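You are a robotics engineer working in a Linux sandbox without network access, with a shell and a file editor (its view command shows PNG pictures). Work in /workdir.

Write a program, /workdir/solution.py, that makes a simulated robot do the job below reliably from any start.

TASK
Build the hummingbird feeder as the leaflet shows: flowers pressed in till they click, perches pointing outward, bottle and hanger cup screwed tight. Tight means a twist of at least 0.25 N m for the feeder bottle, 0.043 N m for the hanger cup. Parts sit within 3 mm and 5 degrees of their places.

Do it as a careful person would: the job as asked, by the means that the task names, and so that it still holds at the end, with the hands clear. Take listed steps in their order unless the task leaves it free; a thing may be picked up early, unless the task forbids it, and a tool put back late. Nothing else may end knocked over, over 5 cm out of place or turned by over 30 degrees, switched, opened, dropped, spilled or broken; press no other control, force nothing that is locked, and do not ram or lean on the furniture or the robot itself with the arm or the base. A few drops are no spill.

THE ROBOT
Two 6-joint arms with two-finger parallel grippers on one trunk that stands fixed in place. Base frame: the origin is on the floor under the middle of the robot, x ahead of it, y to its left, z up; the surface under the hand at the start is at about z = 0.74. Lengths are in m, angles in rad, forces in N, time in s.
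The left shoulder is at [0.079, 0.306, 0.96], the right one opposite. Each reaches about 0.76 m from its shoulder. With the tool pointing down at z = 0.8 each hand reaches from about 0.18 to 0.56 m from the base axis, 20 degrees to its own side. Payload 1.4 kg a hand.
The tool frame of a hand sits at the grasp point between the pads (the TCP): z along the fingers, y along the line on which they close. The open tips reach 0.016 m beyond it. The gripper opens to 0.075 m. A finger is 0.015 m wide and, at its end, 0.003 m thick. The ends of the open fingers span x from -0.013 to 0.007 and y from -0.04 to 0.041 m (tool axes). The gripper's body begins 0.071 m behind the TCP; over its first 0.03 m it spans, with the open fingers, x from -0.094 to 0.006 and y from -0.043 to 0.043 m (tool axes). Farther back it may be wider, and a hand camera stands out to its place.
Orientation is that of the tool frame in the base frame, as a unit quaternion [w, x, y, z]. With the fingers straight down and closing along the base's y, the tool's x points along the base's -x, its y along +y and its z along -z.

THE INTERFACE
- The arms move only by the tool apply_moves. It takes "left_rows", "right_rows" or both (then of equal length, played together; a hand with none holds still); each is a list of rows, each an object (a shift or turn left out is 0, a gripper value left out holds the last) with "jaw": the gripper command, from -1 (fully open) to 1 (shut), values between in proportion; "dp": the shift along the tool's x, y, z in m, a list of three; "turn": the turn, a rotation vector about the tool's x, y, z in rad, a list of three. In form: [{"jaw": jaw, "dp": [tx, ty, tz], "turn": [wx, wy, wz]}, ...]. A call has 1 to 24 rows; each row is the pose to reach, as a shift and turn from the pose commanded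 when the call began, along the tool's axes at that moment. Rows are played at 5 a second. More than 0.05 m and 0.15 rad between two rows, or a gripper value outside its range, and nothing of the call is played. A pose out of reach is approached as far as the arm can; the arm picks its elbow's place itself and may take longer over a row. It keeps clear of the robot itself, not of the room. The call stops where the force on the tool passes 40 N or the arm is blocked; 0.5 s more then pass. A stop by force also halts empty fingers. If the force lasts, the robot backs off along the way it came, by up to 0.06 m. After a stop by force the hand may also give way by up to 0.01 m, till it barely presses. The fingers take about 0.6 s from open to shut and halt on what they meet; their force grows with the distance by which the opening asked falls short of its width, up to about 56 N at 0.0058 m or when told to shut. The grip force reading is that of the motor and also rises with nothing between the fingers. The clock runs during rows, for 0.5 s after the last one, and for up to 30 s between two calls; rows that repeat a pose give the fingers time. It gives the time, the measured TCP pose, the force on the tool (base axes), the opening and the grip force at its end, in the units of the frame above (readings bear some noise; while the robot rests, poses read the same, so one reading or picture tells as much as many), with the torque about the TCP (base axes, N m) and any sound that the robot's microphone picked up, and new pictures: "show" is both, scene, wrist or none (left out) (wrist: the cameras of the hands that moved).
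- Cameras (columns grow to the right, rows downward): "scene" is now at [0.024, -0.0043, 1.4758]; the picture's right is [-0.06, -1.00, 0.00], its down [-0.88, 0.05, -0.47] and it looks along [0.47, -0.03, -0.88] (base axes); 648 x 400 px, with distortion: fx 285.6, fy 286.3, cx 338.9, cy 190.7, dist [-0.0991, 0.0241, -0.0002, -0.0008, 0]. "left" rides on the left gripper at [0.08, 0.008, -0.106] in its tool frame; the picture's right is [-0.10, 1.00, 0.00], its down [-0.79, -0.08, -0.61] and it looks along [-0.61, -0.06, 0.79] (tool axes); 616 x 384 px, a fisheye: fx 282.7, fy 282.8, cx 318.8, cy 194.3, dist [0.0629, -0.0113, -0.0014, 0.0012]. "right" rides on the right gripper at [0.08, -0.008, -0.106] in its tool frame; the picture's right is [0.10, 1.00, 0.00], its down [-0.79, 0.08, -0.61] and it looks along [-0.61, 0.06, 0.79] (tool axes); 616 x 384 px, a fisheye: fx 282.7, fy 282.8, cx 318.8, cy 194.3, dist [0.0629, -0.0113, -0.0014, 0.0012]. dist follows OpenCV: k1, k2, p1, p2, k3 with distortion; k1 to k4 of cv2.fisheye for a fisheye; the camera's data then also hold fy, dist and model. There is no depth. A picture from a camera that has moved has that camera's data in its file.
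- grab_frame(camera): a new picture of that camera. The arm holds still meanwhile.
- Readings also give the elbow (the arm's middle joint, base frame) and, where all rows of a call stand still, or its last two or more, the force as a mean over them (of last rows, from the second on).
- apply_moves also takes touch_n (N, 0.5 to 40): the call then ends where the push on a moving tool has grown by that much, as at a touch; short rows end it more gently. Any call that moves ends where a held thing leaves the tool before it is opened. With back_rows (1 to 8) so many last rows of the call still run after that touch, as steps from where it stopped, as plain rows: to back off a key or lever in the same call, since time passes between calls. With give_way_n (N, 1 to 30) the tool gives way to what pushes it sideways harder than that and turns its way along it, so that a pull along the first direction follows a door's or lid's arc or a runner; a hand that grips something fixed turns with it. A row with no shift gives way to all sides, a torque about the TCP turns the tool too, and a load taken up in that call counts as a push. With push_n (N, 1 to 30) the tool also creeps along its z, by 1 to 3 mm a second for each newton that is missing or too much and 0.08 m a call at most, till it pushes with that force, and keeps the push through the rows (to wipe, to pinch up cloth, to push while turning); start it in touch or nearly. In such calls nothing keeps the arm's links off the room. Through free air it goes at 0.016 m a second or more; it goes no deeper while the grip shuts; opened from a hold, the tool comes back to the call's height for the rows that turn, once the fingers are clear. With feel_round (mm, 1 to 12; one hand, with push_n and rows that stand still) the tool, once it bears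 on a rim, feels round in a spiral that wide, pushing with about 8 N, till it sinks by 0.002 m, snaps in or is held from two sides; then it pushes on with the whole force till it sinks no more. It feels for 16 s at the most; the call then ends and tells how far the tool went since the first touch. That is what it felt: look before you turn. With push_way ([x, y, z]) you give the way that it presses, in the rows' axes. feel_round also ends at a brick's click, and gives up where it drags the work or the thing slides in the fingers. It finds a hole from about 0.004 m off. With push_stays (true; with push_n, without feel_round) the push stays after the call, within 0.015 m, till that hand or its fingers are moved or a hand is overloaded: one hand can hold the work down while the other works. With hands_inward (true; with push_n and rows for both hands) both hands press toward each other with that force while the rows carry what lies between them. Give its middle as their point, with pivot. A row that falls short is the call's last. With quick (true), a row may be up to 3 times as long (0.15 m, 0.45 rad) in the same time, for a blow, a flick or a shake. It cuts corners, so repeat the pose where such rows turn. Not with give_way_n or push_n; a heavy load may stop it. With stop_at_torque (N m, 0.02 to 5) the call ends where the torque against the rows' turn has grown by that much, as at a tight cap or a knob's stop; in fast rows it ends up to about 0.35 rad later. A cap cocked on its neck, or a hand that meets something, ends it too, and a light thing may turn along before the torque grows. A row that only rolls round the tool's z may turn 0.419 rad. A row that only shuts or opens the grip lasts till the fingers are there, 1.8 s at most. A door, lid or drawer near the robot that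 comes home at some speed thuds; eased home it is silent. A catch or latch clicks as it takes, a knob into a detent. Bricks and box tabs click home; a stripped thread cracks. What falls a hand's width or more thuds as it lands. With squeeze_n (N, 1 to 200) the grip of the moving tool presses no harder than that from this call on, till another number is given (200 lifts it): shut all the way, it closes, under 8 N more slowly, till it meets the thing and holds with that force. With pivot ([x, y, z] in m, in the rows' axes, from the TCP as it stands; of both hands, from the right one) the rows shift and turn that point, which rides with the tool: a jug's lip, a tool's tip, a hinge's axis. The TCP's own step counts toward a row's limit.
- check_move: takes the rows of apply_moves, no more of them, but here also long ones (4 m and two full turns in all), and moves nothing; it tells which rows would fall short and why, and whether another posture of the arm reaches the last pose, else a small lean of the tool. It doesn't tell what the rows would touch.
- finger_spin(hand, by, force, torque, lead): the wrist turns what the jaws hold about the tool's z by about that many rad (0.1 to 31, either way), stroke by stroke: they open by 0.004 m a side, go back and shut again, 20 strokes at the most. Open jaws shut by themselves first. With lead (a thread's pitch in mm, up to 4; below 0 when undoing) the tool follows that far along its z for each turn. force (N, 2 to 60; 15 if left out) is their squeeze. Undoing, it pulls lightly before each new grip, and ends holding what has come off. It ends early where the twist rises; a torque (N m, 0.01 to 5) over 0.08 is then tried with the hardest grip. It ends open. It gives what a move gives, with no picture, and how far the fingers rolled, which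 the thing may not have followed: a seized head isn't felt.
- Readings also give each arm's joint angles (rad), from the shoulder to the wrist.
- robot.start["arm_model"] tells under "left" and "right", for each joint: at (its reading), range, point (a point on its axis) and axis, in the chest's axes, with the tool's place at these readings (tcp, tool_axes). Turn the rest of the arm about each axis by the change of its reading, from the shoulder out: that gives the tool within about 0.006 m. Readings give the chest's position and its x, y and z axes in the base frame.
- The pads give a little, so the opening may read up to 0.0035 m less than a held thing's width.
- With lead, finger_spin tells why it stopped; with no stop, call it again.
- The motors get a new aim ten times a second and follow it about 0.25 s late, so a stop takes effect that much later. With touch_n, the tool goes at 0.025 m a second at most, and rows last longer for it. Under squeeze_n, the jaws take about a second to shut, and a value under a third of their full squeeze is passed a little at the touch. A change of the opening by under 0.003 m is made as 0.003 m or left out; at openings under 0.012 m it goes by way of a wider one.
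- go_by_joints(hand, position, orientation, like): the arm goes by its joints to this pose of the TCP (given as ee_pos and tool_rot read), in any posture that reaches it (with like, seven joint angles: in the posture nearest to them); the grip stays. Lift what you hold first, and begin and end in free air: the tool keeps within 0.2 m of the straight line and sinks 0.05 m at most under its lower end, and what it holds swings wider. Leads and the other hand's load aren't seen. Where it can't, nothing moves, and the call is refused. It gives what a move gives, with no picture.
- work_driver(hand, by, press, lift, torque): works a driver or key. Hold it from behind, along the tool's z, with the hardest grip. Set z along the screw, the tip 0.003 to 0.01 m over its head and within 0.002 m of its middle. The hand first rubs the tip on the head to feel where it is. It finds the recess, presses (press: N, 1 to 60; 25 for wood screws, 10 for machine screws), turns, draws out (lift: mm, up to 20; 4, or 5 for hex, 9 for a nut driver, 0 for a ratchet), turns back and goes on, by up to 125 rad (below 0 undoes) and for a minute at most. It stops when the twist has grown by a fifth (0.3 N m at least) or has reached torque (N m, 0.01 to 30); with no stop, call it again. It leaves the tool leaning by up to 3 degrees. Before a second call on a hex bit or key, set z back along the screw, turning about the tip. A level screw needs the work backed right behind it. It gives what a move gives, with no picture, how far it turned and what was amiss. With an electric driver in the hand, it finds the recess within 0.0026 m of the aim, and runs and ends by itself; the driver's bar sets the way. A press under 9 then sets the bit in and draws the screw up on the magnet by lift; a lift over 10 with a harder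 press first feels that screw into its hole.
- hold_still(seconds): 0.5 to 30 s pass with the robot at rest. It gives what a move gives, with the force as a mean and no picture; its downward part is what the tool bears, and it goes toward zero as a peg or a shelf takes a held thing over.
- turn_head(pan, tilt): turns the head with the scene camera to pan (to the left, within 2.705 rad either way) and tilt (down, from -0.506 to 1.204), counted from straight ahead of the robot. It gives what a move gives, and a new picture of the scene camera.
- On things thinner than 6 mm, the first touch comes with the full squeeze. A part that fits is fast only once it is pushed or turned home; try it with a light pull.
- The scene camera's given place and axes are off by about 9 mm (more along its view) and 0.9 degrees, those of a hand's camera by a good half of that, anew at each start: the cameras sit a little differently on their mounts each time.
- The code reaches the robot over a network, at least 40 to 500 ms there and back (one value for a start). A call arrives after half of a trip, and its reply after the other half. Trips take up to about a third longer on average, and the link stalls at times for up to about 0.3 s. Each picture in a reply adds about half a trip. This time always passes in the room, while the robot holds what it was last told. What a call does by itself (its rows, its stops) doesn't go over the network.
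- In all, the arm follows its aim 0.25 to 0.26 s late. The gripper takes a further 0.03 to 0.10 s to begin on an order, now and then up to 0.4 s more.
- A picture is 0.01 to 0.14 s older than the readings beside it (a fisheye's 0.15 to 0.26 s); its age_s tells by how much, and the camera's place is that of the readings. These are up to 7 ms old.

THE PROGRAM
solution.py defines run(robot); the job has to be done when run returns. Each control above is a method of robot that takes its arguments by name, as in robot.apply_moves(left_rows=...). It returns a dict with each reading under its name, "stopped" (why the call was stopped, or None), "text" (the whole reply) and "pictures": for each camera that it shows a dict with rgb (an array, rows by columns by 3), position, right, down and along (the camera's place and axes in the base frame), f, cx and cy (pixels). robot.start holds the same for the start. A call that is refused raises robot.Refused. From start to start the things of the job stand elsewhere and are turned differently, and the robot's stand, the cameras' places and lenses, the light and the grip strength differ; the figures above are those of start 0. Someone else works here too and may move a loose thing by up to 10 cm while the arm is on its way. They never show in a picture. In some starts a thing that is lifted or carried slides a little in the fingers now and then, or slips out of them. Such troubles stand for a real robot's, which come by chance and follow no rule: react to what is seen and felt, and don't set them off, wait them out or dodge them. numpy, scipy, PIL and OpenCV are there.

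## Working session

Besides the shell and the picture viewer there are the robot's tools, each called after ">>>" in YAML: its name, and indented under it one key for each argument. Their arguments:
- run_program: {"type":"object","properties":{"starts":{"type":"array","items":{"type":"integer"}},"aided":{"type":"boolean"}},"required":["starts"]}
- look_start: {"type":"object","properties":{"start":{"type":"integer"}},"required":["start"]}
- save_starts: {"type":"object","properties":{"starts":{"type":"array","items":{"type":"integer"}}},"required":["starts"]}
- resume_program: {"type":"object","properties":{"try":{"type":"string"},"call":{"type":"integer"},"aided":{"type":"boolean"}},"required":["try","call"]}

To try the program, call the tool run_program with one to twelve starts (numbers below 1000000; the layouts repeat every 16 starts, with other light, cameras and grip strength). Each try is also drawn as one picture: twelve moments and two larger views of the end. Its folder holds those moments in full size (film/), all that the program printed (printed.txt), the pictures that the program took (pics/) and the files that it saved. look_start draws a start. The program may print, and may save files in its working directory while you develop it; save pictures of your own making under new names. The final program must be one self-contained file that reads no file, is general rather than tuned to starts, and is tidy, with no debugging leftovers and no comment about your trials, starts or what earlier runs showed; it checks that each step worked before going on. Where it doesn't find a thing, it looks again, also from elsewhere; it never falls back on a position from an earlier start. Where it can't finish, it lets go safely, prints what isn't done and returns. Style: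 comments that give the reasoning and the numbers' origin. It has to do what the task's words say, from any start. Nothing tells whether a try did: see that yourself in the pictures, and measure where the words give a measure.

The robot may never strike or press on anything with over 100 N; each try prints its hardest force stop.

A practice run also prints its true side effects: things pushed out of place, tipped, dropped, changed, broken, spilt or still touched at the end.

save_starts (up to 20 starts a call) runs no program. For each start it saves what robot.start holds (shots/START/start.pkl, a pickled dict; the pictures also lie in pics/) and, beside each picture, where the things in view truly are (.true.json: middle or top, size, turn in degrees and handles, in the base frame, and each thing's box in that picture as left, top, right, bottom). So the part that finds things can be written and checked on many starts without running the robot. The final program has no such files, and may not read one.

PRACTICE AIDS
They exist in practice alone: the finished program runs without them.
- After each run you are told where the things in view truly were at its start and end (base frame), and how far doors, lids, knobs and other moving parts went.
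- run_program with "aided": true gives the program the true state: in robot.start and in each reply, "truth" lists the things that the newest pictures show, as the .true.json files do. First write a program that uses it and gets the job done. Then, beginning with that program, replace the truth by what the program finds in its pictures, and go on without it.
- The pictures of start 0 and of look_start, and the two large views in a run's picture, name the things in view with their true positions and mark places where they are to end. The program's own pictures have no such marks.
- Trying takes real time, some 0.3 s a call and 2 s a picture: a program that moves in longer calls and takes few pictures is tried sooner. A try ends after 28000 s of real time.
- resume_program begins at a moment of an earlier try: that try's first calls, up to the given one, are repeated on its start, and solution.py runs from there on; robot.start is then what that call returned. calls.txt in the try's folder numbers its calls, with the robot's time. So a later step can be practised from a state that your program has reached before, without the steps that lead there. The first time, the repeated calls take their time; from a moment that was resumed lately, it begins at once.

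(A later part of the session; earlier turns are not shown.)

```bash
cd /workdir/dev/src; cat 10_frames.py 20_shapes.py
```

```text
"""Build the hummingbird feeder: cover, three flowers, three perches, bottle, hanger cup.

The arms' readings are off by millimetres and degrees, the fits are below a millimetre.  So every
part has a shape model whose outline is fitted to the hand cameras' pictures, and one Kalman filter
estimates the parts' poses together with the errors of the arms and cameras.  Grasps, hand-overs
and paths are searched in that estimate.  Lengths are in m, except that shapes are drawn in mm.
"""
import cv2
import numpy as np
from scipy import fft, ndimage
from scipy.spatial import Delaunay, cKDTree
from scipy.spatial.transform import Rotation

MM = 0.001
DEG = np.pi / 180
TABLE = 0.74
X, Y, Z = np.eye(3)


class Failed(Exception):
    """A step did not work; the caller may try it another way."""


# ---------------------------------------------------------------- frames (4 x 4, or stacks of them)

def unit(v):
    return v / (np.linalg.norm(v, axis=-1, keepdims=True) + 1e-15)


def ramp(value, zero, one):
    return np.clip((value - zero) / (one - zero), 0, 1)


def frame(rotation=np.eye(3), place=(0, 0, 0)):
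    rotation, place = np.asarray(rotation), np.asarray(place)
    out = np.zeros(np.broadcast_shapes(rotation.shape[:-2], place.shape[:-1]) + (4, 4))
    out[..., :3, :3], out[..., :3, 3], out[..., 3, 3] = rotation, place, 1
    return out


def shift(x=0.0, y=0.0, z=0.0):
    return frame(place=np.stack(np.broadcast_arrays(x, y, z), -1))


def turn(axis, angle):
    cross = np.cross(np.eye(3), axis)
    angle = np.asarray(angle, float)[..., None, None]
    return frame(np.eye(3) + np.sin(angle) * cross + (1 - np.cos(angle)) * (cross @ cross))


def inverse(pose):
    back = np.swapaxes(pose[..., :3, :3], -1, -2)
    return frame(back, -(back @ pose[..., :3, 3:])[..., 0])


def apply(pose, points):
    return np.atleast_2d(points) @ np.swapaxes(pose[..., :3, :3], -1, -2) + pose[..., None, :3, 3]


def to_twist(pose):
    """The shift and the rotation vector of a pose, as six numbers."""
    return np.concatenate([pose[..., :3, 3], Rotation.from_matrix(pose[..., :3, :3]).as_rotvec()], -1)


def from_twist(twist):
    return frame(Rotation.from_rotvec(twist[..., 3:]).as_matrix(), twist[..., :3])


def adjoint(pose):
    """Turns a small motion given in the pose's own axes into one about the base frame's origin."""
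    rotation = pose[:3, :3]
    return np.block([[rotation, np.cross(np.eye(3), pose[:3, 3]) @ rotation], [np.zeros((3, 3)), rotation]])


def angle_between(a, b):
    trace = (a[..., :3, :3] * b[..., :3, :3]).sum((-1, -2))
    return np.arccos(np.clip((trace - 1) / 2, -1, 1))


def facing(direction):
    """Frames whose z points along the given unit vectors."""
    direction = np.asarray(direction, float)
    return turn(Z, np.arctan2(direction[..., 1], direction[..., 0])) @ turn(Y, np.arccos(direction[..., 2]))


def circle(count, period=2 * np.pi):
    return np.arange(count) * period / count


def combos(*stacks):
    """The product of one frame from each stack, for every choice."""
    out = np.eye(4)[None]
    for stack in stacks:
        out = (out[:, None] @ np.reshape(stack, (1, -1, 4, 4))).reshape(-1, 4, 4)
    return out


def all_turns(directions, rolls, period=2 * np.pi):
    """Evenly spread orientations: z along a Fibonacci spiral, with several rolls about it."""
    k = np.arange(directions)
    return combos(turn(Z, k * np.pi * (3 - 5 ** 0.5)) @ turn(Y, np.arccos(1 - 2 * k / (directions - 1))),
                  turn(Z, circle(rolls, period)))


# ---------------------------------------------------------------- shapes

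NOTHING, RED, YELLOW, GREEN, COPPER, CLEAR, BOARD, DARK = range(8)


def ring(radius, count, centre=(0, 0), phase=0.0):
    """A polygon that stands for a circle: its corners lie as far outside as its sides lie inside."""
    angle = circle(count) + phase
    return np.add(centre, radius * (1 + (np.pi / count) ** 2 / 3) * np.c_[np.cos(angle), np.sin(angle)])


def polygon(half_width, count):
    angle = circle(count) + np.pi / count
    return half_width / np.cos(np.pi / count) * np.c_[np.cos(angle), np.sin(angle)]


def oblong(x0, x1, y0, y1):
    return np.array([[x1, y1], [x0, y1], [x0, y0], [x1, y0]], float)


def lifted(loop, z):
    return np.c_[loop, np.full(len(loop), z)]


def loft(sections, hollow=False):
    """A solid through (outline, height) sections, going up its outside and down its inside."""
    loops = [lifted(*section) for section in sections]
    n, m = len(loops[0]), len(loops)
    i, j = np.arange(n), (np.arange(n) + 1) % n
    faces = []
    for k in range(m if hollow else m - 1):
        a, b = k * n, (k + 1) % m * n
        faces += [np.c_[a + i, a + j, b + j], np.c_[a + i, b + j, b + i]]
    if not hollow:
        loops += [loops[0].mean(0), loops[-1].mean(0)]
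        top = (m - 1) * n
        faces += [np.c_[np.full(n, m * n), j, i], np.c_[np.full(n, m * n + 1), top + i, top + j]]
    return np.vstack(loops), np.vstack(faces)


def lathe(profile, count, centre=(0, 0), hollow=False):
    return loft([(ring(radius, count, centre), z) for radius, z in profile], hollow)


def tube(outer, inner, z0, z1, count, centre=(0, 0)):
    return lathe([(outer, z0), (outer, z1), (inner, z1), (inner, z0)], count, centre, True)


def square_tube(outer, inner, z0, z1, centre=(0, 0)):
    return loft([(polygon(h, 4) + centre, z) for h, z in ((outer, z0), (outer, z1), (inner, z1), (inner, z0))], True)


def prism(outline, z0, z1):
    return loft([(outline, z0), (outline, z1)])


def placed(solid, pose):
    return apply(pose, solid[0]), solid[1]


def rod(a, b, radius):
    way = np.subtract(b, a)
    return placed(prism(ring(radius, 10), 0, np.linalg.norm(way)), shift(*a) @ facing(unit(way)))


def plate(outline, holes, z0, z1):
    loops = [outline] + holes
    points = np.vstack(loops)
    owner = np.repeat(np.arange(len(loops)), [len(loop) for loop in loops])
    flat = Delaunay(points).simplices
    flat = flat[~((owner[flat] == owner[flat[:, :1]]).all(1) & (owner[flat[:, 0]] > 0))]
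    n = len(points)
    faces = [flat[:, ::-1], flat + n]
    for k in range(len(loops)):
        i = np.flatnonzero(owner == k)
        j = np.roll(i, 1 if k else -1)
        faces += [np.c_[i, j, j + n], np.c_[i, j + n, i + n]]
    return np.vstack([lifted(points, z0), lifted(points, z1)]), np.vstack(faces)


class Shape:
    """A triangle mesh from (solid in mm, colour) pairs, with its edges and points on its skin."""

    def __init__(self, solids):
        starts = np.cumsum([0] + [len(vertices) for (vertices, _), _ in solids])
        self.vertices = np.vstack([vertices for (vertices, _), _ in solids]) * MM
        self.faces = np.vstack([faces + start for ((_, faces), _), start in zip(solids, starts)])
        self.colours = np.concatenate([np.full(len(faces), colour) for (_, faces), colour in solids])
        a, b, c = np.moveaxis(self.vertices[self.faces], 1, 0)
        self.normals = unit(np.cross(b - a, c - a))
        pairs = np.sort(np.vstack([self.faces[:, [k, k - 1]] for k in range(3)]), 1)
        order = np.lexsort(pairs.T)
        sides = (order % len(self.faces)).reshape(-1, 2)
        bend = (self.normals[sides[:, 0]] * self.normals[sides[:, 1]]).sum(1)
        bent = bend < 0.99999
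        self.edges, self.sides, self.sharp = pairs[order][::2][bent], sides[bent], bend[bent] < 0.5
        self.centre = (self.vertices.min(0) + self.vertices.max(0)) / 2
        self.radius = np.linalg.norm(self.vertices - self.centre, axis=1).max()
        self._skins, self._tree = {}, None

    def skin(self, spacing):
        """Points on the surface, one for each cube of that size, and their colours."""
        if spacing not in self._skins:
            corners = self.vertices[self.faces]
            area = np.linalg.norm(np.cross(corners[:, 1] - corners[:, 0], corners[:, 2] - corners[:, 0]), axis=1)
            face = np.repeat(np.arange(len(area)), np.ceil(2.5 * area / spacing ** 2).astype(int))
            shares = np.random.default_rng(0).dirichlet([1, 1, 1], len(face))
            points = (corners[face] * shares[..., None]).sum(1)
            keep = np.unique(np.round(points / spacing) @ [1, 1e3, 1e6], return_index=True)[1]
            self._skins[spacing] = points[keep], self.colours[face[keep]]
        return self._skins[spacing]

    def distance(self, points, limit):
        if self._tree is None:
            self._tree = cKDTree(self.skin(1.2 * MM)[0])
        return np.minimum(self._tree.query(points, distance_upper_bound=limit, eps=0.05)[0], limit)


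# The sizes below come from fitting these shapes to close pictures of the parts.  A part's z runs
# up its axis as mounted, from the end that goes in first.
THIRDS = circle(3)
TUBE_CIRCLE, SOCKET_CIRCLE = 40, 65


def on_thirds(radius):
    return radius * np.c_[np.cos(THIRDS), np.sin(THIRDS)]


def basin_shape(outer=56.6, inner=53.1, foot=3, rim=26, floor=4.7, neck_outer=17.2, neck_inner=13.6, neck_top=38.6,
                tube_outer=7.2, tube_inner=4.3, tube_top=32.2, socket_outer=8.3, socket_inner=5.3,
                socket_foot=0.9, socket_top=22.2):
    socket = square_tube(socket_outer, socket_inner, socket_foot, socket_top, (SOCKET_CIRCLE, 0))
    return Shape([(lathe([(outer, foot), (outer, rim), (inner, rim), (inner, floor)], 48), CLEAR),
                  (tube(neck_outer, neck_inner, floor, neck_top, 24), CLEAR)]
                 + [(tube(tube_outer, tube_inner, floor, tube_top, 14, c), CLEAR) for c in on_thirds(TUBE_CIRCLE)]
                 + [(placed(socket, turn(Z, a)), RED) for a in THIRDS])


def cover_shape(outer=57, thick=3, hole=8.1, collar_outer=23.3, collar_inner=18.3, top=17.6):
    holes = [ring(collar_inner + 1, 24)] + [ring(hole, 16, c) for c in on_thirds(TUBE_CIRCLE)]
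    return Shape([(plate(ring(outer, 48), holes, 0, thick), RED),
                  (tube(collar_outer, collar_inner, 0.01, top, 32), RED)])


def flower_shape(stem=3.7, tip=2.3, under=15.7, top=23.5, petal=4.95, petal_circle=7.5):
    angle = circle(36)
    aside = (angle + np.pi / 6) % (np.pi / 3) - np.pi / 6
    reach = petal_circle * np.cos(aside) + np.sqrt(petal ** 2 - (petal_circle * np.sin(aside)) ** 2)
    head = reach[:, None] * np.c_[np.cos(angle), np.sin(angle)]
    return Shape([(lathe([(tip, 0), (stem, 1.5), (stem, under + 1)], 12), YELLOW), (prism(head, under, top), YELLOW)])


def perch_shape(peg=5.05, tip=3.5, taper=2.8, under=18.8, block=6.55, top=34.2, arm_z=25, arm=33.5, bar=21.1, wire=2.5):
    return Shape([(loft([(polygon(tip, 4), 0), (polygon(peg, 4), taper), (polygon(peg, 4), under + 1)]), GREEN),
                  (prism(polygon(block, 4), under, top), GREEN),
                  (rod((0, 0, arm_z), (arm, 0, arm_z), wire), GREEN),
                  (rod((arm, -bar, arm_z), (arm, bar, arm_z), wire), GREEN)])


def bottle_shape(neck=11.5, neck_top=19.3, shoulder=18.6, belly=25.5, belly0=28.2, belly1=120.3, crown=17,
                 crown_top=131.6, cap=12.7, cap_top=136, stud=3.5, top=147):
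    return Shape([(lathe([(neck, 0), (neck, neck_top), (shoulder, neck_top + 1), (belly, belly0), (belly, belly1),
                          (crown, crown_top), (cap, crown_top + 0.2), (cap, cap_top), (stud, cap_top), (stud, top)], 24), RED)])


def cup_shape(boss=9.4, bore=5.2, under=12.9, outer=22.6, inner=20.3, rim=32.8, eye=8.6, eye_z=47, wire=1.6):
    wall = [(bore, 9), (bore, 0), (boss, 0), (boss, under), (outer, under), (outer, rim), (inner, rim), (inner, under + 2)]
    hoop = lathe([(eye + wire * np.cos(a), wire * np.sin(a)) for a in circle(6)], 14, hollow=True)
    return Shape([(lathe(wall, 24), COPPER), (rod((0, 0, under), (0, 0, eye_z - eye), wire), COPPER),
                  (placed(hoop, shift(z=eye_z) @ turn(X, np.pi / 2)), COPPER)])


def board_shape(length, width, fittings):
    slab = prism(oblong(-length / 2, length / 2, -width / 2, width / 2), 0, 8)
    return Shape([(solid, BOARD) for solid in [slab] + fittings])


def rack_shape(ring_x=-46, outer=22.2, inner=14.4, top=29.6, pin_x=48, pin=2.5, pin_top=21):
    return board_shape(190, 90, [tube(outer, inner, 7, top, 20, (ring_x, 0)),
                                 prism(ring(pin, 8, (pin_x, 0)), 7, pin_top)])


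def flower_board_shape(pitch=77, outer=9.2, inner=4.6, top=23):
    return board_shape(220, 60, [tube(outer, inner, 7, top, 12, (x, 0)) for x in (-pitch, 0, pitch)])


def perch_board_shape(pitch=76.6, socket_y=18.2, outer=10, inner=5.9, socket_top=23.8, post_y=-16.3, post_x=6, post=3.9, top=28.6):
    places = (-pitch, 0, pitch)
    return board_shape(230, 80, [square_tube(outer, inner, 7, socket_top, (x, socket_y)) for x in places]
                       + [prism(oblong(x - post_x, x + post_x, post_y - post, post_y + post), 7, top) for x in places])


# A finger in the tool frame: z, its slanted edge's x (the straight edge is at FINGER_EDGE), and how
# far its inner and outer faces lie from the pad's plane.
FINGER = np.array([[-56, -96.3, 3.8, 26], [-42, -62.2, 3.1, 20.5], [-30, -45.7, 2.5, 15.4], [-20, -37.2, 1.9, 11],
                   [-10, -28.3, 1.4, 7.1], [0, -20, 0.9, 5.5], [8, -11.8, 0.4, 4], [14.8, -3.8, 0, 3]])
FINGER_EDGE = 7.6
FULL_OPENING = 0.075


def fingers_shape(opening):
    half = opening / MM / 2
    shape = Shape([(loft([(oblong(x, FINGER_EDGE, *sorted([side * (half + inner), side * (half + outer)])), z)
                          for z, x, inner, outer in FINGER]), DARK) for side in (-1, 1)])
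    # The rear half is seen against the equally dark gripper, so it has no outline.
    shape.colours[shape.vertices[shape.faces, 2].min(1) < -31 * MM] = NOTHING
    return shape
```

```bash
cd /workdir/dev/src; cat 30_vision.py 40_belief.py
```

```text
# ---------------------------------------------------------------- pictures

WOOD = np.array([0.31, 0.43])  # the table's log(R/G) and log(G/B); a camera's cast is counted from it


def chroma(image):
    logs = np.log(np.maximum(image, 0) + 4)  # the 4 keeps the grain of dark pixels from looking coloured
    return logs[..., 0] - logs[..., 1], logs[..., 1] - logs[..., 2]


def colour_cast(rgb):
    a, b = chroma(rgb.astype(np.float32))
    wood = (a > 0.2) & (a < 0.5) & (b > 0.3) & (b < 0.65)
    if wood.sum() < 2000:
        return np.zeros(2)
    return np.array([np.median(a[wood]), np.median(b[wood])]) - WOOD


def likeness(colour, image, cast):
    """How far (0 to 1) each pixel has that colour.  Ratios of channels, so shade does not matter.

    Typical (a, b): red (1.4, 0.1), yellow (0.2, 1.5), green (-0.5, 0.5), copper (0.7, 0.85), the clear
    basin (0.18, 0.05), boards (0.2, 0.33).  The ramps run between these and the table's.
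    """
    a, b = chroma(image)
    a, b = a - cast[0], b - cast[1]
    if colour == RED:
        return ramp(a - b, 0.25, 0.7)
    if colour == YELLOW:
        return ramp(b - a, 0.35, 0.9) * ramp(a, -0.2, -0.05)
    if colour == GREEN:
        return ramp(a, 0.1, -0.3) * ramp(b, 0.08, 0.22)
    if colour == COPPER:
        return ramp(a + b, 0.85, 1.35) * ramp(abs(a - b), 0.75, 0.45)
    if colour == CLEAR:
        return ramp(b, 0.36, 0.16) * ramp(a, 0.02, 0.1) * ramp(a - b, 0.7, 0.35)
    if colour == BOARD:
        # Light thrown back by red things shifts a by more than a board does, so only steps in this tell.
        wooden = ramp(a, 0.02, 0.1) * ramp(a, 0.7, 0.55) * ramp(b, 0.12, 0.22) * ramp(b, 0.9, 0.7)
        return wooden * np.clip((WOOD[0] - a) / 0.13, -1.5, 1.5)
    return ramp(image.max(-1), 140, 70) * ramp(np.maximum(a, b), 0.3, 0.1)


def cast_rays(triangles, rays):
    """For unit rays from the origin: distance to the nearest front-facing triangle, and its index."""
    a, b, c = np.moveaxis(triangles, 1, 0)
    single = rays.astype(np.float32)
    inside = True
    for u, v in ((a, b), (b, c), (c, a)):
        inside = inside & (single @ np.cross(u, v).T.astype(np.float32) <= 0)
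    ray, face = np.nonzero(inside)
    normal = np.cross(b - a, c - a)[face]
    depth = (normal * a[face]).sum(1) / ((normal * rays[ray]).sum(1) - 1e-20)
    order = np.argsort(-depth)
    order = order[depth[order] > 0]
    distance, index = np.full(len(rays), 9.0), np.full(len(rays), -1)
    distance[ray[order]], index[ray[order]] = depth[order], face[order]
    return distance, index


class View:
    """One picture, with its lens and the pose that its camera is believed to have had."""

    def __init__(self, picture, camera, cast):
        self.image = cv2.GaussianBlur(picture["rgb"].astype(np.float32), (0, 0), 0.6)
        self.camera, self.cast, self.pose = camera, cast, camera.pose()
        self.focal = np.array([picture["f"], picture["fy"]])
        self.middle = np.array([picture["cx"], picture["cy"]])
        self.dist, self.fisheye = np.asarray(picture["dist"], float), picture["model"] == "fisheye"

    def project(self, points):
        """Pixels of points given in the camera's frame, by OpenCV's two lens models."""
        x, y, z = np.moveaxis(points, -1, 0)
        k = self.dist
        if self.fisheye:
            r = np.hypot(x, y) + 1e-12
            angle = np.arctan2(r, z)
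            gain = angle * np.polyval([k[3], k[2], k[1], k[0], 1], angle ** 2) / r
            return np.stack([x * gain, y * gain], -1) * self.focal + self.middle
        x, y = x / z, y / z
        r2 = x * x + y * y
        gain = np.polyval([k[4], k[1], k[0], 1], r2)
        return np.stack([x * gain + 2 * k[2] * x * y + k[3] * (r2 + 2 * x * x),
                         y * gain + k[2] * (r2 + 2 * y * y) + 2 * k[3] * x * y], -1) * self.focal + self.middle

    def shows(self, points):
        """Whether points in the camera's frame are in the picture; a fisheye is black beyond 1 rad."""
        pixels = self.project(points)
        return ((unit(points)[..., 2] > 0.54) & (pixels > 4).all(-1)
                & (pixels < np.array(self.image.shape[1::-1]) - 5).all(-1))

    def sample(self, pixels):
        pixels = pixels.astype(np.float32)
        return cv2.remap(self.image, pixels[..., 0], pixels[..., 1], cv2.INTER_CUBIC)

    def from_above(self, xs, ys, z):
        """The picture as it falls on a level plane (rows along x), black where it does not reach."""
        grid = np.stack(np.broadcast_arrays(xs[:, None], ys[None], z), -1)
        points = apply(inverse(self.pose), grid)
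        return self.sample(self.project(points)) * self.shows(points)[..., None]

    def onto_plane(self, points, z):
        """Where the camera sees these points against a level plane (x and y)."""
        eye = self.pose[:3, 3]
        return eye[:2] + (points[..., :2] - eye[:2]) * (z - eye[2]) / np.minimum(points[..., 2:] - eye[2], -0.01)

    def outline(self, shape, pose, bodies):
        """Visible points, 3 px apart, on a shape's silhouette and creases.  bodies: all that may hide them.

        Gives the points in the camera's frame, the way across the edge from its nearer to its farther side,
        and the colours on these two sides.
        """
        to_camera = inverse(self.pose)

        def seen(body, body_pose):
            local = to_camera @ body_pose
            vertices = apply(local, body.vertices)
            return vertices, ((body.normals @ local[:3, :3].T) * vertices[body.faces[:, 0]]).sum(1) < 0

        def cone(body, body_pose):
            centre = apply(to_camera @ body_pose, body.centre)[0]
            ratio = body.radius / np.linalg.norm(centre)
            return unit(centre), np.arcsin(ratio) if ratio < 1 else np.pi

        vertices, front = seen(shape, pose)
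        sides = front[shape.sides]
        edge = np.flatnonzero((sides[:, 0] != sides[:, 1]) | (shape.sharp & sides.all(1)))
        a, b = vertices[shape.edges[edge, 0]], vertices[shape.edges[edge, 1]]
        length = np.linalg.norm(unit(a) - unit(b), axis=1) * self.focal[0] + 1e-9
        ends = np.cumsum(length)
        step = np.clip(ends[-1] / 150, 1.5, 3.0)
        along = np.arange(step / 2, ends[-1], step)
        k = np.searchsorted(ends, along)
        points = b[k] + (a[k] - b[k]) * ((ends[k] - along) / length[k])[:, None]
        inside = self.shows(points)
        points, k = points[inside], k[inside]
        across = unit(np.cross(b[k] - a[k], points))

        axis, spread = cone(shape, pose)
        triangles, colours = [], []
        for body, body_pose in bodies:
            other_axis, other_spread = cone(body, body_pose)
            if np.arccos(np.clip(axis @ other_axis, -1, 1)) < spread + other_spread:
                vertices, front = seen(body, body_pose)
                triangles.append(vertices[body.faces[front]])
                colours.append(body.colours[front])
        triangles, colours = np.vstack(triangles), np.concatenate(colours + [[NOTHING]])
        (d0, f0), (d1, f1) = (cast_rays(triangles, unit(unit(points) + side * 0.7 / self.focal[0] * across))
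                              for side in (-1, 1))
        flip = d1 < d0
        near, far = colours[np.where(flip, f1, f0)], colours[np.where(flip, f0, f1)]
        # Just inside a rounded silhouette the surface is already several mm nearer than the edge.
        depth = np.linalg.norm(points, axis=1)
        keep = ((np.maximum(d0, d1) > depth - 2 * MM) & (np.minimum(d0, d1) > depth - 12 * MM)
                & np.isin(near, shape.colours) & (near != NOTHING)
                & ((abs(d0 - d1) > 2 * MM) | shape.sharp[edge[k]] | (near != far)))
        return points[keep], np.where(flip[:, None], -across, across)[keep], near[keep], far[keep]

    def find_edges(self, pixels, normals, near, far, reach):
        """How far along its normal each edge point's match lies in the picture, and a weight for it.

        A match is a peak of the colour gradient where the shape's colour ends; shadows do not pass that.
        """
        offsets = np.arange(-reach - 2, reach + 2.01, 0.5)
        strip = self.sample(pixels[:, None] + normals[:, None] * offsets[:, None])
        slope = np.linalg.norm(strip[:, 2:] - strip[:, :-2], axis=2)
        before, here, after = slope[:, 2:-4], slope[:, 3:-3], slope[:, 4:-2]
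        offsets = offsets[4:-4]
        own = np.zeros(strip.shape[:2])
        for colour in np.unique(near):
            own[near == colour] = likeness(colour, strip[near == colour], self.cast)
        inner, outer = own[:, :-8], own[:, 8:]
        gate = ramp(np.where((near == far)[:, None], np.maximum(inner, outer), inner - outer), 0, 0.5)
        gate = gate * ramp(here, 2, 7) * (here >= before) * (here > after)
        best = (gate * np.minimum(here, 40) ** 0.5 * np.exp(-(offsets / reach) ** 2)).argmax(1)
        pick = np.arange(len(best)), best
        bend = np.minimum(before[pick] - 2 * here[pick] + after[pick], -1e-6)
        return offsets[best] + np.clip(0.25 * (before[pick] - after[pick]) / bend, -0.3, 0.3), gate[pick]

    def measure(self, shape, pose, bodies, reach):
        """Normal equations (6 x 6, 6) for the motion that lays the shape on its edges in the picture,
        and the counts of outline points (found, expected)."""
        points, across, near, far = self.outline(shape, pose, bodies)
        crease = near == far
        if crease.all():
            return np.zeros((6, 6)), np.zeros(6), np.zeros(2)
        pixels = self.project(points)
        slopes = np.stack([self.project(points + 1e-6 * axis) - pixels for axis in np.eye(3)], -1) / 1e-6
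        tangent = unit((slopes @ np.cross(across, points)[..., None])[..., 0])
        normals = np.c_[tangent[:, 1], -tangent[:, 0]]
        pull = (normals[:, None] @ slopes)[:, 0]
        outward = np.sign((pull * across).sum(1))[:, None]
        offset, weight = self.find_edges(pixels, normals * outward, near, far, reach)
        # Creases are faint and close together, so they only count once the silhouette is in place.
        share = np.where(crease, 0.4 * (reach <= 3), 1.0)
        count = np.array([(share * (weight > 0.3) * ramp(abs(offset), 1.6, 0.6)).sum(), share.sum()])
        weight = weight * share / (1 + (offset / (0.4 * reach)) ** 2) ** 2
        # Neighbours share their errors (blur, glints, the shape's own): at most 40 count as independent.
        weight *= min(1.0, 40 / share.sum()) / (0.2 * reach) ** 2
        pull = pull * outward @ self.pose[:3, :3].T
        rows = np.c_[pull, np.cross(apply(self.pose, points), pull)]
        return rows.T @ (rows * weight[:, None]), rows.T @ (weight * offset), count


def match_poses(views, points, colours, turns, around, reach, heights, count, hide):
    """Poses of a body on the table that best explain the colour patches near a place, best first.

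    Each turn's silhouette is drawn on a level plane and slid over the picture of that plane, by FFT.
    hide: points of other known things, whose patches are blanked.
    """
    centre = (points.min(0) + points.max(0)) / 2
    radius = np.linalg.norm(points - centre, axis=1).max()
    cell = match_cell(radius)
    size = fft.next_fast_len(int(2 * (1.15 * radius + reach) / cell) + 4, True)
    steps = (np.arange(size) - size // 2) * cell
    plane = TABLE + min(radius / 2, 0.02)
    # A band-pass makes the score rest on outlines, so that it bears gaps and touching neighbours.
    wave = np.hypot(*np.meshgrid(fft.fftfreq(size), fft.rfftfreq(size), indexing="ij")) * 2 * np.pi
    band = (np.exp(-(0.5 * wave) ** 2) * (1 - 0.9 * np.exp(-(3 * wave) ** 2))).astype(np.float32)
    patches = []
    for view in views:
        patch = view.from_above(around[0] + steps, around[1] + steps, plane)
        free = 1 - stamp(view.onto_plane(hide, plane), around[0] + steps, around[1] + steps)
        patches.append({c: fft.rfft2((likeness(c, patch, view.cast) * free).astype(np.float32))
                        for c in np.unique(colours)})
    found = []
    slide = fft.fftfreq(size) * size * cell
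    too_far = np.hypot(slide[:, None], slide) > reach
    for some in np.array_split(turns, len(turns) * max(len(points), size * size) // 400000 + 1):
        cloud = apply(some, points - centre)
        middle = np.c_[np.tile(around[:2], (len(some), 1)), TABLE - cloud[..., 2].min(1)]
        cloud += middle[:, None]
        total = np.zeros((len(heights), len(some), size, size), np.float32)
        for view, patch in zip(views, patches):
            order = np.argsort(cloud[..., 2], axis=1) if len(patch) > 1 else np.arange(len(points))[None]
            cells = np.round((view.onto_plane(cloud, plane) - around[:2]) / cell).astype(int) + size // 2
            cells = np.take_along_axis(np.clip(cells, 0, size - 1), order[..., None], 1)
            drawn = np.zeros((len(some), size, size), np.uint8)
            drawn[np.arange(len(some))[:, None], cells[..., 0], cells[..., 1]] = colours[order]
            spectra = {c: fft.rfft2((drawn == c).astype(np.float32)) for c in patch}
            score = fft.irfft2(sum(spectra[c].conj() * band * patch[c] for c in patch), (size, size))
            score /= np.sqrt(sum(abs(s) ** 2 * band for s in spectra.values()).sum((1, 2)))[:, None, None]
            spot = np.r_[around[:2], plane]
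            for k, height in enumerate(heights):
                parallax = (view.onto_plane(spot + height * Z, plane) - spot[:2]) / cell
                total[k] += np.roll(score, -np.round(parallax).astype(int), (1, 2))
        total[:, :, too_far] = -np.inf
        flat = np.moveaxis(total, 0, 1).reshape(len(some), -1)
        k, i, j = np.unravel_index(flat.argmax(1), (len(heights), size, size))
        poses = frame(place=middle + np.c_[slide[i], slide[j], np.take(heights, k)]) @ some @ shift(*-centre)
        found += zip(flat.max(1), poses)
    best = []
    for _, pose in sorted(found, key=lambda entry: -entry[0]):
        if all(angle_between(pose, other) > 0.4 for other in best):
            best.append(pose)
        if len(best) == count:
            break
    return best


def match_cell(radius):
    return float(np.clip(round(radius / 14, 4), 1.5 * MM, 4 * MM))


def stamp(points, xs, ys):
    """A map over xs, ys that is 1 in and next to the cells that hold the points."""
    cells = np.round((points - [xs[0], ys[0]]) / (xs[1] - xs[0])).astype(int)
    cells = cells[(cells >= 0).all(1) & (cells < [len(xs), len(ys)]).all(1)]
    out = np.zeros((len(xs), len(ys)), np.uint8)
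    out[cells[:, 0], cells[:, 1]] = 1
    return cv2.dilate(out, np.ones((3, 3), np.uint8))


# ---------------------------------------------------------------- the estimate

class Belief:
    """The joint covariance of all estimated quantities."""

    def __init__(self):
        self.nodes, self.covariance = [], np.zeros((0, 0))

    def add(self, node, size):
        start = len(self.covariance)
        self.covariance = np.pad(self.covariance, (0, size))
        self.nodes.append(node)
        return slice(start, start + size)

    def step(self, normal, gradient):
        """One Gauss-Newton step of the iterated Kalman update; gives the covariance that it would leave."""
        drift = np.concatenate([node.drift() for node in self.nodes])
        after = np.linalg.solve(np.eye(len(drift)) + self.covariance @ normal, self.covariance)
        change = after @ (gradient + normal @ drift) - drift
        for node in self.nodes:
            node.step(change[node.slot])
        return (after + after.T) / 2

    def accept(self, covariance):
        self.covariance = covariance
        for node in self.nodes:
            node.prior = node.value


def spread(lengths, angles):
    return np.r_[np.broadcast_to(lengths, 3), np.broadcast_to(angles, 3)]


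class Node:
    """A frame whose pose in its parent frame is estimated."""

    def __init__(self, belief, parent, value, deviation):
        self.belief, self.slot = belief, belief.add(self, len(deviation))
        self.reset(parent, value, deviation)

    def reset(self, parent, value, deviation):
        self.parent, self.value, self.prior = parent, value, value
        self.belief.covariance[self.slot] = self.belief.covariance[:, self.slot] = 0
        self.loosen(deviation)

    def loosen(self, deviation):
        self.belief.covariance[self.slot, self.slot] += np.diag(np.square(deviation))

    def pose(self):
        return self.value if self.parent is None else self.parent.pose() @ self.value

    def motions(self):
        return adjoint(self.pose())

    def jacobian(self):
        """How the frame moves (about the base frame's origin) with each estimated quantity."""
        out = np.zeros((6, len(self.belief.covariance))) if self.parent is None else self.parent.jacobian()
        out[:, self.slot] += self.motions()
        return out

    def drift(self):
        return to_twist(inverse(self.prior) @ self.value)

    def step(self, change):
        self.value = self.value @ from_twist(change)
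```

```bash
cd /workdir/dev/src; cat 50_arm.py 55_kinds.py
```

```text
# ---------------------------------------------------------------- the arms

# Link lengths and joint ranges are those of robot.start["arm_model"], without its dummy third joint.
UPPER_ARM, FOREARM, WRIST, TOOL = 0.264, (0.245, 0.06), 0.074, (0.044, 0.1663)
LOWEST = np.array([-2.583, -1.536, 0.035, -1.536, 0.035, -2.059])
HIGHEST = np.array([3.019, 2.059, 3.054, 1.536, 3.107, 2.059])
# From the readings while pressing on the table: each joint's spring (N m / rad), and how far it stays
# behind its aim through friction (rad).
STIFFNESS = np.array([80, 80, 80, 10, 10, 10.0])
FRICTION = np.array([4, 12, 12, 6.5, 6, 6.5]) * 1e-3
PLAY = 0.003  # half the first joint's backlash; gravity keeps the others' to one side
# Rough link masses (link, centre, kg): only the trend of the sag matters, its size is estimated.
MASSES = ((1, (0, 0, 0.13), 1.2), (2, (0.12, 0, 0.05), 0.9), (3, (0.05, 0, 0.03), 0.45), (4, (0, 0, 0), 0.35),
          (5, (-0.03, 0, -0.1), 0.8))
DOWN = turn(Y, np.pi)
# What the error model leaves unexplained at one posture.
WOBBLE = spread(0.7 * MM, 0.004)


def link_frames(sign, q):
    """The six link frames (the last is the tool's) over the arm's foot; sign is 1 for the right arm."""
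    q = np.moveaxis(q, -1, 0)
    steps = (shift(z=0.04) @ turn(Z, sign * q[0]), shift(0.02) @ turn(Y, q[1]),
             shift(z=UPPER_ARM) @ turn(Y, q[2] - np.pi / 2), shift(FOREARM[0], 0, FOREARM[1]) @ turn(Y, q[3]),
             shift(WRIST) @ turn(Z, sign * (np.pi / 2 - q[4])),
             turn(X, sign * q[5]) @ turn(Y, np.pi / 2) @ shift(TOOL[0], 0, TOOL[1]))
    frames = [steps[0]]
    for step in steps[1:]:
        frames.append(frames[-1] @ step)
    return np.stack(frames, -3)


def joint_motions(sign, frames):
    """For each joint the motion that one rad gives (..., 6 components, 6 joints), about the frames' origin."""
    axes = np.stack([sign * frames[..., 0, :3, 2], frames[..., 1, :3, 1], frames[..., 2, :3, 1], frames[..., 3, :3, 1],
                     -sign * frames[..., 4, :3, 2], sign * frames[..., 4, :3, 0]], -2)
    return np.swapaxes(np.concatenate([np.cross(frames[..., :3, 3][..., [0, 1, 2, 3, 4, 4], :], axes), axes], -1), -1, -2)


def joints_for(sign, pose):
    """Inverse kinematics, elbow up; NaN where the arm is too short."""
    wrist = apply(pose, np.array([-TOOL[0], 0, -TOOL[1]]))[..., 0, :]
    swing = np.arctan2(wrist[..., 1], wrist[..., 0])
    local = turn(Z, -swing) @ pose
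    yaw, pitch = np.arcsin(np.clip(local[..., 1, 2], -1, 1)), np.arctan2(-local[..., 2, 2], local[..., 0, 2])
    out = np.hypot(wrist[..., 0], wrist[..., 1]) - 0.02 - WRIST * np.cos(pitch)
    up = wrist[..., 2] - 0.04 + WRIST * np.sin(pitch)
    span, fore = np.hypot(out, up), np.hypot(*FOREARM)
    with np.errstate(invalid="ignore"):
        shoulder = np.arctan2(out, up) - np.arccos((UPPER_ARM ** 2 + span ** 2 - fore ** 2) / (2 * UPPER_ARM * span))
        elbow = np.arccos((span ** 2 - UPPER_ARM ** 2 - fore ** 2) / (2 * UPPER_ARM * fore))
    elbow = elbow + np.arctan2(FOREARM[1], FOREARM[0])
    roll = turn(Z, -yaw) @ turn(Y, -pitch) @ local
    return np.stack([sign * swing, shoulder, elbow, (pitch - shoulder - elbow + 1.5 * np.pi) % (2 * np.pi) - np.pi,
                     np.pi / 2 - sign * yaw, sign * np.arctan2(roll[..., 2, 1], roll[..., 1, 1])], -1)


def leeway(q):
    """How far (rad) a posture is from a joint's end, a straight elbow or the wrist's gimbal lock."""
    low, high = LOWEST + [0, 0, 0.45, 0, 0.15, 0], HIGHEST - [0, 0, 0, 0, 0.15, 0]
    return np.nan_to_num(np.minimum(q - low, high - q).min(-1), nan=-9)


class Joints(Node):
    """The chain from foot to tool.  Estimated for each joint: offset, sag under load, backlash."""

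    def __init__(self, belief, foot, sign):
        # Offsets (rad), sag (rad / N m), backlash (rad) and the first joint's play, from fits to many views.
        usual = np.r_[np.zeros(6), 0, 0.4, 1.2, 3, 2, 2, 0, 0, 0, 2, 1, 0, 2.5] * 1e-3
        super().__init__(belief, foot, usual, np.r_[25, 15, 15, 35, 25, 35, 0, 0.5, 1.2, 2.5, 2.5, 2.5, 0, 0, 0, 2, 2, 1.5, 1.2] * 1e-3)
        self.sign, self.read, self.play, self.known = sign, np.zeros(6), 0.0, (None, None, None, None)

    def causes(self, q):
        """(..., 6, 19): what each estimated quantity adds to each joint's angle at these readings."""
        frames = link_frames(self.sign, q)
        motions, load = joint_motions(self.sign, frames), np.zeros(q.shape)
        for link, centre, mass in MASSES:
            place = apply(frames[..., link, :, :], np.array(centre))[..., 0, :]
            rise = motions[..., 2, :] + motions[..., 3, :] * place[..., 1:2] - motions[..., 4, :] * place[..., :1]
            load -= 9.8 * mass * rise * (np.arange(6) <= link)
        eye = np.eye(6) + 0 * q[..., None]
        return np.concatenate([eye, eye * load[..., None], eye * np.tanh(load / 0.05)[..., None],
                               -eye[..., :1] * self.play_at(q)[..., None, None]], -1)

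    def play_at(self, q):
        return np.clip(self.play + (q[..., 0] - self.read[0]) / PLAY, -1, 1)

    def frames(self, q):
        return self.parent.pose() @ link_frames(self.sign, q + self.causes(q) @ self.value)

    def pose(self):
        inputs = (self.read, self.value, self.parent.value)
        if any(new is not old for new, old in zip(inputs, self.known)):
            self.known = inputs + (self.frames(self.read)[5],)
        return self.known[3]

    def motions(self):
        return joint_motions(self.sign, self.frames(self.read)) @ self.causes(self.read)

    def drift(self):
        return self.value - self.prior

    def step(self, change):
        self.value = self.value + change


def camera_pose(picture):
    u, _, v = np.linalg.svd(np.c_[picture["right"], picture["down"], picture["along"]])
    return frame(u @ v, picture["position"])


def eased(count):
    t = np.arange(1, count + 1) / count
    return t * t * (3 - 2 * t)


class Arm:
    """One arm: where its hand truly is, and moves that allow for its soft, sticky joints."""

    def __init__(self, robot, belief, side):
        self.robot, self.side, self.sign = robot, side, 1 if side == "right" else -1
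        self.origin = shift(0.06, -0.3 * self.sign, 0.92)
        self.foot = Node(belief, None, self.origin, spread(2 * MM, (0.012, 0.02, 0.001)))
        self.joints = Joints(belief, self.foot, self.sign)
        self.hand = Node(belief, self.joints, np.eye(4), WOBBLE)
        self.held, self.heard, self.jaw = None, "", FULL_OPENING
        self.note(robot.start)
        self.aim, self.wound = self.q, np.zeros(6)
        picture = robot.start["pictures"][side]
        self.camera = Node(belief, self.hand, inverse(self.read_pose(self.q)) @ camera_pose(picture),
                           spread((4 * MM, 4 * MM, 10 * MM), 0.01))
        self.cast = colour_cast(picture["rgb"])

    @property
    def q(self):
        return self.joints.read

    def pose(self):
        return self.hand.pose()

    def read_pose(self, q):
        return self.origin @ link_frames(self.sign, q)[..., 5, :, :]

    def note(self, reply):
        """Take in a reply's readings.  The position is the steadiest of them, so it refines the angles."""
        q = np.delete(reply[self.side + "_joint angles"], 2)
        told = frame(Rotation.from_quat(np.roll(reply[self.side + "_tool_rot"], -1)).as_matrix(), reply[self.side + "_ee_pos"])
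        frames = self.origin @ link_frames(self.sign, q)
        weights = 1 / spread(0.12 * MM, 0.001)
        rows = weights[:, None] * (adjoint(inverse(frames[5])) @ joint_motions(self.sign, frames))
        q = q + np.linalg.solve(rows.T @ rows + np.eye(6) / 0.0006 ** 2, rows.T @ (weights * to_twist(inverse(frames[5]) @ told)))
        # The unexplained error belongs to a posture: it fades as the arm moves on, and a new one comes.
        keep = np.exp(-abs(q - self.q).max() / 0.4)
        covariance = self.hand.belief.covariance
        covariance[self.hand.slot] *= keep
        covariance[:, self.hand.slot] *= keep
        self.hand.loosen(WOBBLE * np.sqrt(1.03 - keep ** 2))
        self.hand.value = self.hand.prior = from_twist(keep * to_twist(self.hand.value))
        self.joints.play, self.joints.read = self.joints.play_at(q), q
        self.width = reply[self.side + "_width"]
        self.heard += reply.get("text", "")

    def solve(self, poses):
        """The readings at which the hand truly has these poses."""
        true = joints_for(self.sign, inverse(self.foot.pose()) @ poses)
        q = true - self.joints.value[:6]
        good = leeway(q) > -0.1
        for _ in range(2):
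            q[good] = true[good] - self.joints.causes(q[good]) @ self.joints.value
        return q

    def solve_near(self, poses):
        """The same close to the present posture, where the hand's present error holds too."""
        return self.solve(poses @ inverse(self.hand.value))

    def play(self, aims, **options):
        """Send the joints' aims as rows.  Raises Failed if the robot stops on the way."""
        for some in np.array_split(aims, (len(aims) + 19) // 20):
            twists = to_twist(inverse(self.read_pose(self.aim)) @ self.read_pose(some))
            rows = [{"dp": t[:3].tolist(), "turn": t[3:].tolist(), "jaw": 1 - 2 * self.jaw / FULL_OPENING} for t in twists]
            reply = self.robot.apply_moves(**{self.side + "_rows": rows}, **options)
            self.note(reply)
            self.aim = some[-1]
            if reply["stopped"]:
                self.take_aim()
                raise Failed(f"the {self.side} arm stopped: {reply['stopped']}")

    def take_aim(self):
        """After a stop the robot's commanded pose is unknown: command the present one outright."""
        self.aim, self.wound = self.q, np.zeros(6)
        pose = self.read_pose(self.q)
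        try:
            self.note(self.robot.go_by_joints(
                hand=self.side, position=pose[:3, 3].tolist(), like=np.insert(self.q, 2, 0).tolist(),
                orientation=np.roll(Rotation.from_matrix(pose[:3, :3]).as_quat(), 1).tolist()))
        except self.robot.Refused:
            pass

    def spaced(self, aims):
        """The aims, with more between them wherever a step would pass a row's limits (0.05 m, 0.15 rad)."""
        out, last = [], self.aim
        for aim in aims:
            step = to_twist(inverse(self.read_pose(last)) @ self.read_pose(aim))
            count = int(max(np.linalg.norm(step[:3]) / 0.044, np.linalg.norm(step[3:]) / 0.135)) + 1
            out += list(np.linspace(last, aim, count + 1)[1:])
            last = aim
        return np.array(out)

    def follow(self, postures, loads=0.0, **options):
        """Go through these postures, each joint's aim leading by its friction in the way that it moves.

        loads: how far the joints' springs are to be wound up besides, at each posture.
        """
        lead, last, aims = np.clip((self.aim - self.wound - self.q) / FRICTION, -1, 1), self.q, []
        loads = np.broadcast_to(loads, (len(postures), 6))
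        for q, load in zip(postures, loads):
            lead = np.clip(lead + (q - last) / 0.001, -1, 1)
            aims.append(q + lead * FRICTION + load)
            last = q
        self.wound = loads[-1]
        self.play(self.spaced(aims + aims[-1:]), **options)

    def winding(self, point, force, torque=np.zeros(3)):
        """How far each joint's aim has to lead for the hand to exert this force at a point, and this torque."""
        return np.r_[force, torque + np.cross(point, force)] @ joint_motions(self.sign, self.joints.frames(self.q)) / STIFFNESS

    def exerted(self, point):
        """The force at a point and the torque about it that the springs now exert, give or take their friction."""
        wrench = np.linalg.solve(joint_motions(self.sign, self.joints.frames(self.q)).T, STIFFNESS * (self.aim - self.q))
        return wrench[:3], wrench[3:] - np.cross(point, wrench[:3])

    def settle(self, held, target, allowed, tries=5):
        """Bring a frame that rides on the hand to a target, within what is allowed along and about its axes.

        The big joints stick and then jump by 2 mm or so, so the wrist makes the last, small corrections.
        """
        extra = np.zeros(6)
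        for _ in range(tries):
            pose = self.pose() @ held
            miss = to_twist(inverse(pose) @ target) / allowed
            if abs(miss).max() < 1:
                return True
            rows = adjoint(inverse(pose)) @ joint_motions(self.sign, self.joints.frames(self.q)) / allowed[:, None]
            for moving in (np.arange(6) > 2, np.ones(6, bool)):
                some = rows * moving
                step = np.linalg.solve(some.T @ some + np.eye(6) / 0.02 ** 2, some.T @ miss)
                if abs(rows @ step - miss).max() < 0.7:
                    break
            way, before = np.sign(step) * (abs(step) > 0.001), self.q
            extra = np.where(extra * way > 0, extra, 0)
            aim = self.q + step * abs(way) + way * FRICTION + extra
            self.play(self.spaced([(self.aim + aim) / 2, aim, aim]))
            extra += np.where(abs(self.q - before) < 0.3 * abs(step), way * 0.25 * FRICTION, 0)
        return abs(to_twist(inverse(self.pose() @ held) @ target) / allowed).max() < 1

    def travel(self, corners):
        """Straight in joint space from corner to corner, slowing at each so that the lag cuts none."""
        postures, last = [], self.q
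        for q in corners:
            poses = self.read_pose(np.linspace(last, q, 9))
            steps = to_twist(inverse(poses[:-1]) @ poses[1:])
            count = 12 * max(np.linalg.norm(steps[:, :3], axis=1).max() / 0.04, np.linalg.norm(steps[:, 3:], axis=1).max() / 0.13)
            postures += list(last + eased(int(count) + 2)[:, None] * (q - last))
            last = q
        self.follow(postures)

    def line_to(self, pose, count):
        start = self.pose()
        return self.solve_near(start @ from_twist(eased(count)[:, None] * to_twist(inverse(start) @ pose)))

    def glide(self, pose, pace=0.008):
        """In a straight line, at about that many m a row."""
        step = to_twist(inverse(self.pose()) @ pose)
        postures = self.line_to(pose, int(max(np.linalg.norm(step[:3]) / pace, np.linalg.norm(step[3:]) / 0.07)) + 2)
        if leeway(postures).min() < -0.02:
            raise Failed(f"the {self.side} arm cannot reach that far")
        self.follow(postures)

    def set_jaw(self, opening, **options):
        self.jaw = float(np.clip(opening, 0, FULL_OPENING))
        self.play(self.aim[None], **options)

    def view(self):
        return View(self.robot.grab_frame(camera=self.side)["pictures"][self.side], self.camera, self.cast)


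def finger_spheres():
    """(x, y from the pad's plane, z, radius) of spheres that fill one finger."""
    out = []
    for z in (14, 11, 8, 4, 0, -5, -10, -16, -23, -31, -41, -53):
        x, inner, outer = (np.interp(z, FINGER[:, 0], FINGER[:, k]) for k in (1, 2, 3))
        r = (outer - inner) / 2
        count = int((FINGER_EDGE - x - 2 * r) / max(1.6 * r, 3.2)) + 2
        out += [(along, inner + r, z, r) for along in np.linspace(x + r, FINGER_EDGE - r, count)]
    return np.array(out) * MM


FINGER_SPHERES = finger_spheres()
# Finger slide, roll housing and camera with its stalk (tool frame), and the links (link, x, z, radius), in mm.
BODY_SPHERES = np.array([(x, y, -84, 20) for x in (-80, -56, -32, -8) for y in (-30, 0, 30)]
                        + [(-44, 0, z, 37) for z in (-115, -145, -175, -200)]
                        + [(10, 0, -122, 16), (35, 0, -124, 14), (60, 0, -122, 14), (88, 0, -118, 27)]) * MM
LINK_SPHERES = ([(1, 0, z, 50) for z in (130, 200, 264)] + [(2, x, 60, 42) for x in (40, 90, 140, 190, 245)]
                + [(3, 37, 20, 45), (3, 74, 35, 42)])


def hand_spheres(opening):
    finger = FINGER_SPHERES + [0, opening / 2, 0, 0]
    return np.vstack([finger, finger * [1, -1, 1, 1], BODY_SPHERES])


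def arm_spheres(frames, opening):
    """Centres (..., n, 3) and radii of spheres round the whole arm."""
    hand = hand_spheres(opening)
    links = [apply(frames[..., link, :, :], np.array([x, 0, z]) * MM) for link, x, z, _ in LINK_SPHERES]
    return (np.concatenate([apply(frames[..., 5, :, :], hand[:, :3])] + links, -2),
            np.r_[hand[:, 3], [r * MM for *_, r in LINK_SPHERES]])


def gaps(centres, radii, other_centres, other_radii):
    """For each of the first spheres, the gap to the nearest of the others."""
    squares = (centres ** 2).sum(-1)[..., None] + (other_centres ** 2).sum(-1) - 2 * centres @ other_centres.T
    return (np.sqrt(np.maximum(squares, 0)) - other_radii).min(-1) - radii


# ---------------------------------------------------------------- the kinds of things, and how to hold them

class Grips:
    """Hand poses in a part's frame, with the width between the pads and whether they do for mounting."""

    def __init__(self, shape, spots):
        """spots: (middle between the pads, turns of the closing line y, width, mm from the fingertips, mounts)."""
        poses, widths, mounts = [], [], []
        for middle, turns, width, inset, mount in spots:
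            some = combos(shift(*np.multiply(middle, MM)), turns, turn(Y, circle(24)), turn(Z, [0, np.pi]),
                          shift(z=(inset - FINGER[-1, 0]) * MM))
            some = some[self.gap(shape, some, (width + 5) * MM) > 1.5 * MM]
            poses.append(some)
            widths += [width * MM] * len(some)
            mounts.append(-some[:, 2, 2] > mount)
        self.poses, self.widths, self.mounts = np.concatenate(poses), np.array(widths), np.concatenate(mounts)
        # How near the fingers pass the part itself as they come, wide open or barely.
        self.gaps = [[self.gap(shape, pose @ shift(z=[0, -0.01, -0.02]), width + wider).min()
                      for pose, width in zip(self.poses, self.widths)] for wider in (16 * MM, 9 * MM)]
        self.gaps = np.array(self.gaps)

    @staticmethod
    def gap(shape, poses, opening):
        hand = hand_spheres(opening)
        return (shape.distance(apply(poses, hand[:, :3]), 0.05) - hand[:, 3]).min(1)


class Kind:
    """period: the turn about z after which it looks the same.  tumbles: the orientations to try when it may
    lie any way.  level: it normally stands flat.  glass: how far a clear wall stands out round the shape."""

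    def __init__(self, name, shape, colour, period, tumbles=None, level=False, glass=0.0, spots=(), squeeze=25):
        self.name, self.shape, self.colour, self.period = name, shape, colour, period
        self.tumbles, self.level, self.glass, self.squeeze = tumbles, level, glass, squeeze
        self.grips = Grips(shape, spots) if spots else None


def half_turn(count):
    return turn(Z, circle(count, np.pi))


# A grip mounts its part if the fingers point down the part's axis at least this well (a cosine).
# What is to be screwed has to be held straight from behind.
SLANTED, STRAIGHT, NEVER = 0.49, 0.999, 2
BASIN = Kind("basin", basin_shape(), CLEAR, 2 * np.pi / 3, level=True, spots=[((0, 0, 32), half_turn(9), 34.4, 6, SLANTED)])
COVER = Kind("cover", cover_shape(), RED, 2 * np.pi / 3, all_turns(120, 4, 2 * np.pi / 3), level=True,
             spots=[((0, 0, z), half_turn(9), 46.6, 5.5, SLANTED) for z in (12, 14.5)])
FLOWER = Kind("flower", flower_shape(), YELLOW, np.pi / 3, all_turns(100, 2, np.pi / 3),
              spots=[((0, 0, 20), half_turn(3), 22.9, 4.5, SLANTED), ((0, 0, 5), half_turn(6), 7.4, 5, NEVER)])
PERCH = Kind("perch", perch_shape(), GREEN, 2 * np.pi, all_turns(150, 20),
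             spots=[((0, 0, 28), half_turn(1), 13.1, 6, SLANTED), ((2, 0, 31), half_turn(1), 13.1, 4.5, SLANTED),
                    ((0, 0, 8), half_turn(2), 10.1, 5, NEVER), ((22, 0, 25), half_turn(1), 5, 5, NEVER),
                    ((31, 0, 25), turn(X, np.pi / 2), 5, 6, NEVER)])
BOTTLE = Kind("bottle", bottle_shape(), RED, 0, all_turns(500, 1), glass=3 * MM, squeeze=45,
              spots=[((0, 0, z), half_turn(6), 55, 10, mount) for z, mount in ((50, NEVER), (75, NEVER), (108, STRAIGHT))])
CUP = Kind("hanger cup", cup_shape(), COPPER, np.pi, all_turns(180, 3, np.pi), squeeze=15,
           spots=[((0, 0, 24), half_turn(6), 45.2, 6, STRAIGHT), ((0, 0, 5.5), half_turn(6), 18.8, 5, NEVER),
                  ((0, 0, 49), half_turn(1), 3.2, 8, NEVER)])
# The boards that the parts came on are only known as obstacles.
BOARDS = [Kind("bottle rack", rack_shape(), BOARD, 2 * np.pi, level=True),
          Kind("flower board", flower_board_shape(), BOARD, np.pi, level=True),
          Kind("perch board", perch_board_shape(), BOARD, 2 * np.pi, level=True)]
# The gripper's body and roll housing, as far as they hide things from the other camera.
HAND_BODY = Shape([(prism(oblong(-94, 6, -43, 43), -101, -57), NOTHING), (prism(ring(32, 10, (-44, 0)), -200, -100), NOTHING)])

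# How far a thing may have shifted unseen: standing flat, lying any way, in the fingers, mounted.
SLACK_LEVEL, SLACK_LOOSE = spread((0.02, 0.02, 0), (0, 0, 0.2)), spread(0.008, 0.15)
SLACK_HELD, SLACK_MOUNTED = spread(3 * MM, 0.15), spread(2.5 * MM, 0.1)


class Thing(Node):
    def __init__(self, belief, kind):
        super().__init__(belief, None, np.eye(4), np.zeros(6))
        self.kind, self.shape, self.known, self.slack, self.failed = kind, kind.shape, False, SLACK_LOOSE, []

    def put(self, parent, pose, deviation, slack):
        seen = np.r_[np.ones(5), self.kind.period > 0]  # no picture shows a round thing's turn about its axis
        self.reset(parent, pose if parent is None else inverse(parent.pose()) @ pose, deviation * seen)
        self.known, self.slack = True, slack

    def stand(self, pose, doubt):
        """Level on the table at this place and heading."""
        pose = shift(pose[0, 3], pose[1, 3], TABLE) @ turn(Z, np.arctan2(pose[1, 0], pose[0, 0]))
        self.put(None, pose, spread((doubt, doubt, 1 * MM), (0.003, 0.003, doubt / 0.04)), SLACK_LEVEL)

    def trouble(self, arm):
        """An added cost for each grip: those like one that has failed are tried last."""
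        poses = self.kind.grips.poses
        return sum((3 * ramp(angle_between(poses, poses[k]), 0.7, 0) for who, k in self.failed if who is arm), np.zeros(len(poses)))

    def middle(self):
        return apply(self.pose(), self.shape.centre)[0]
```

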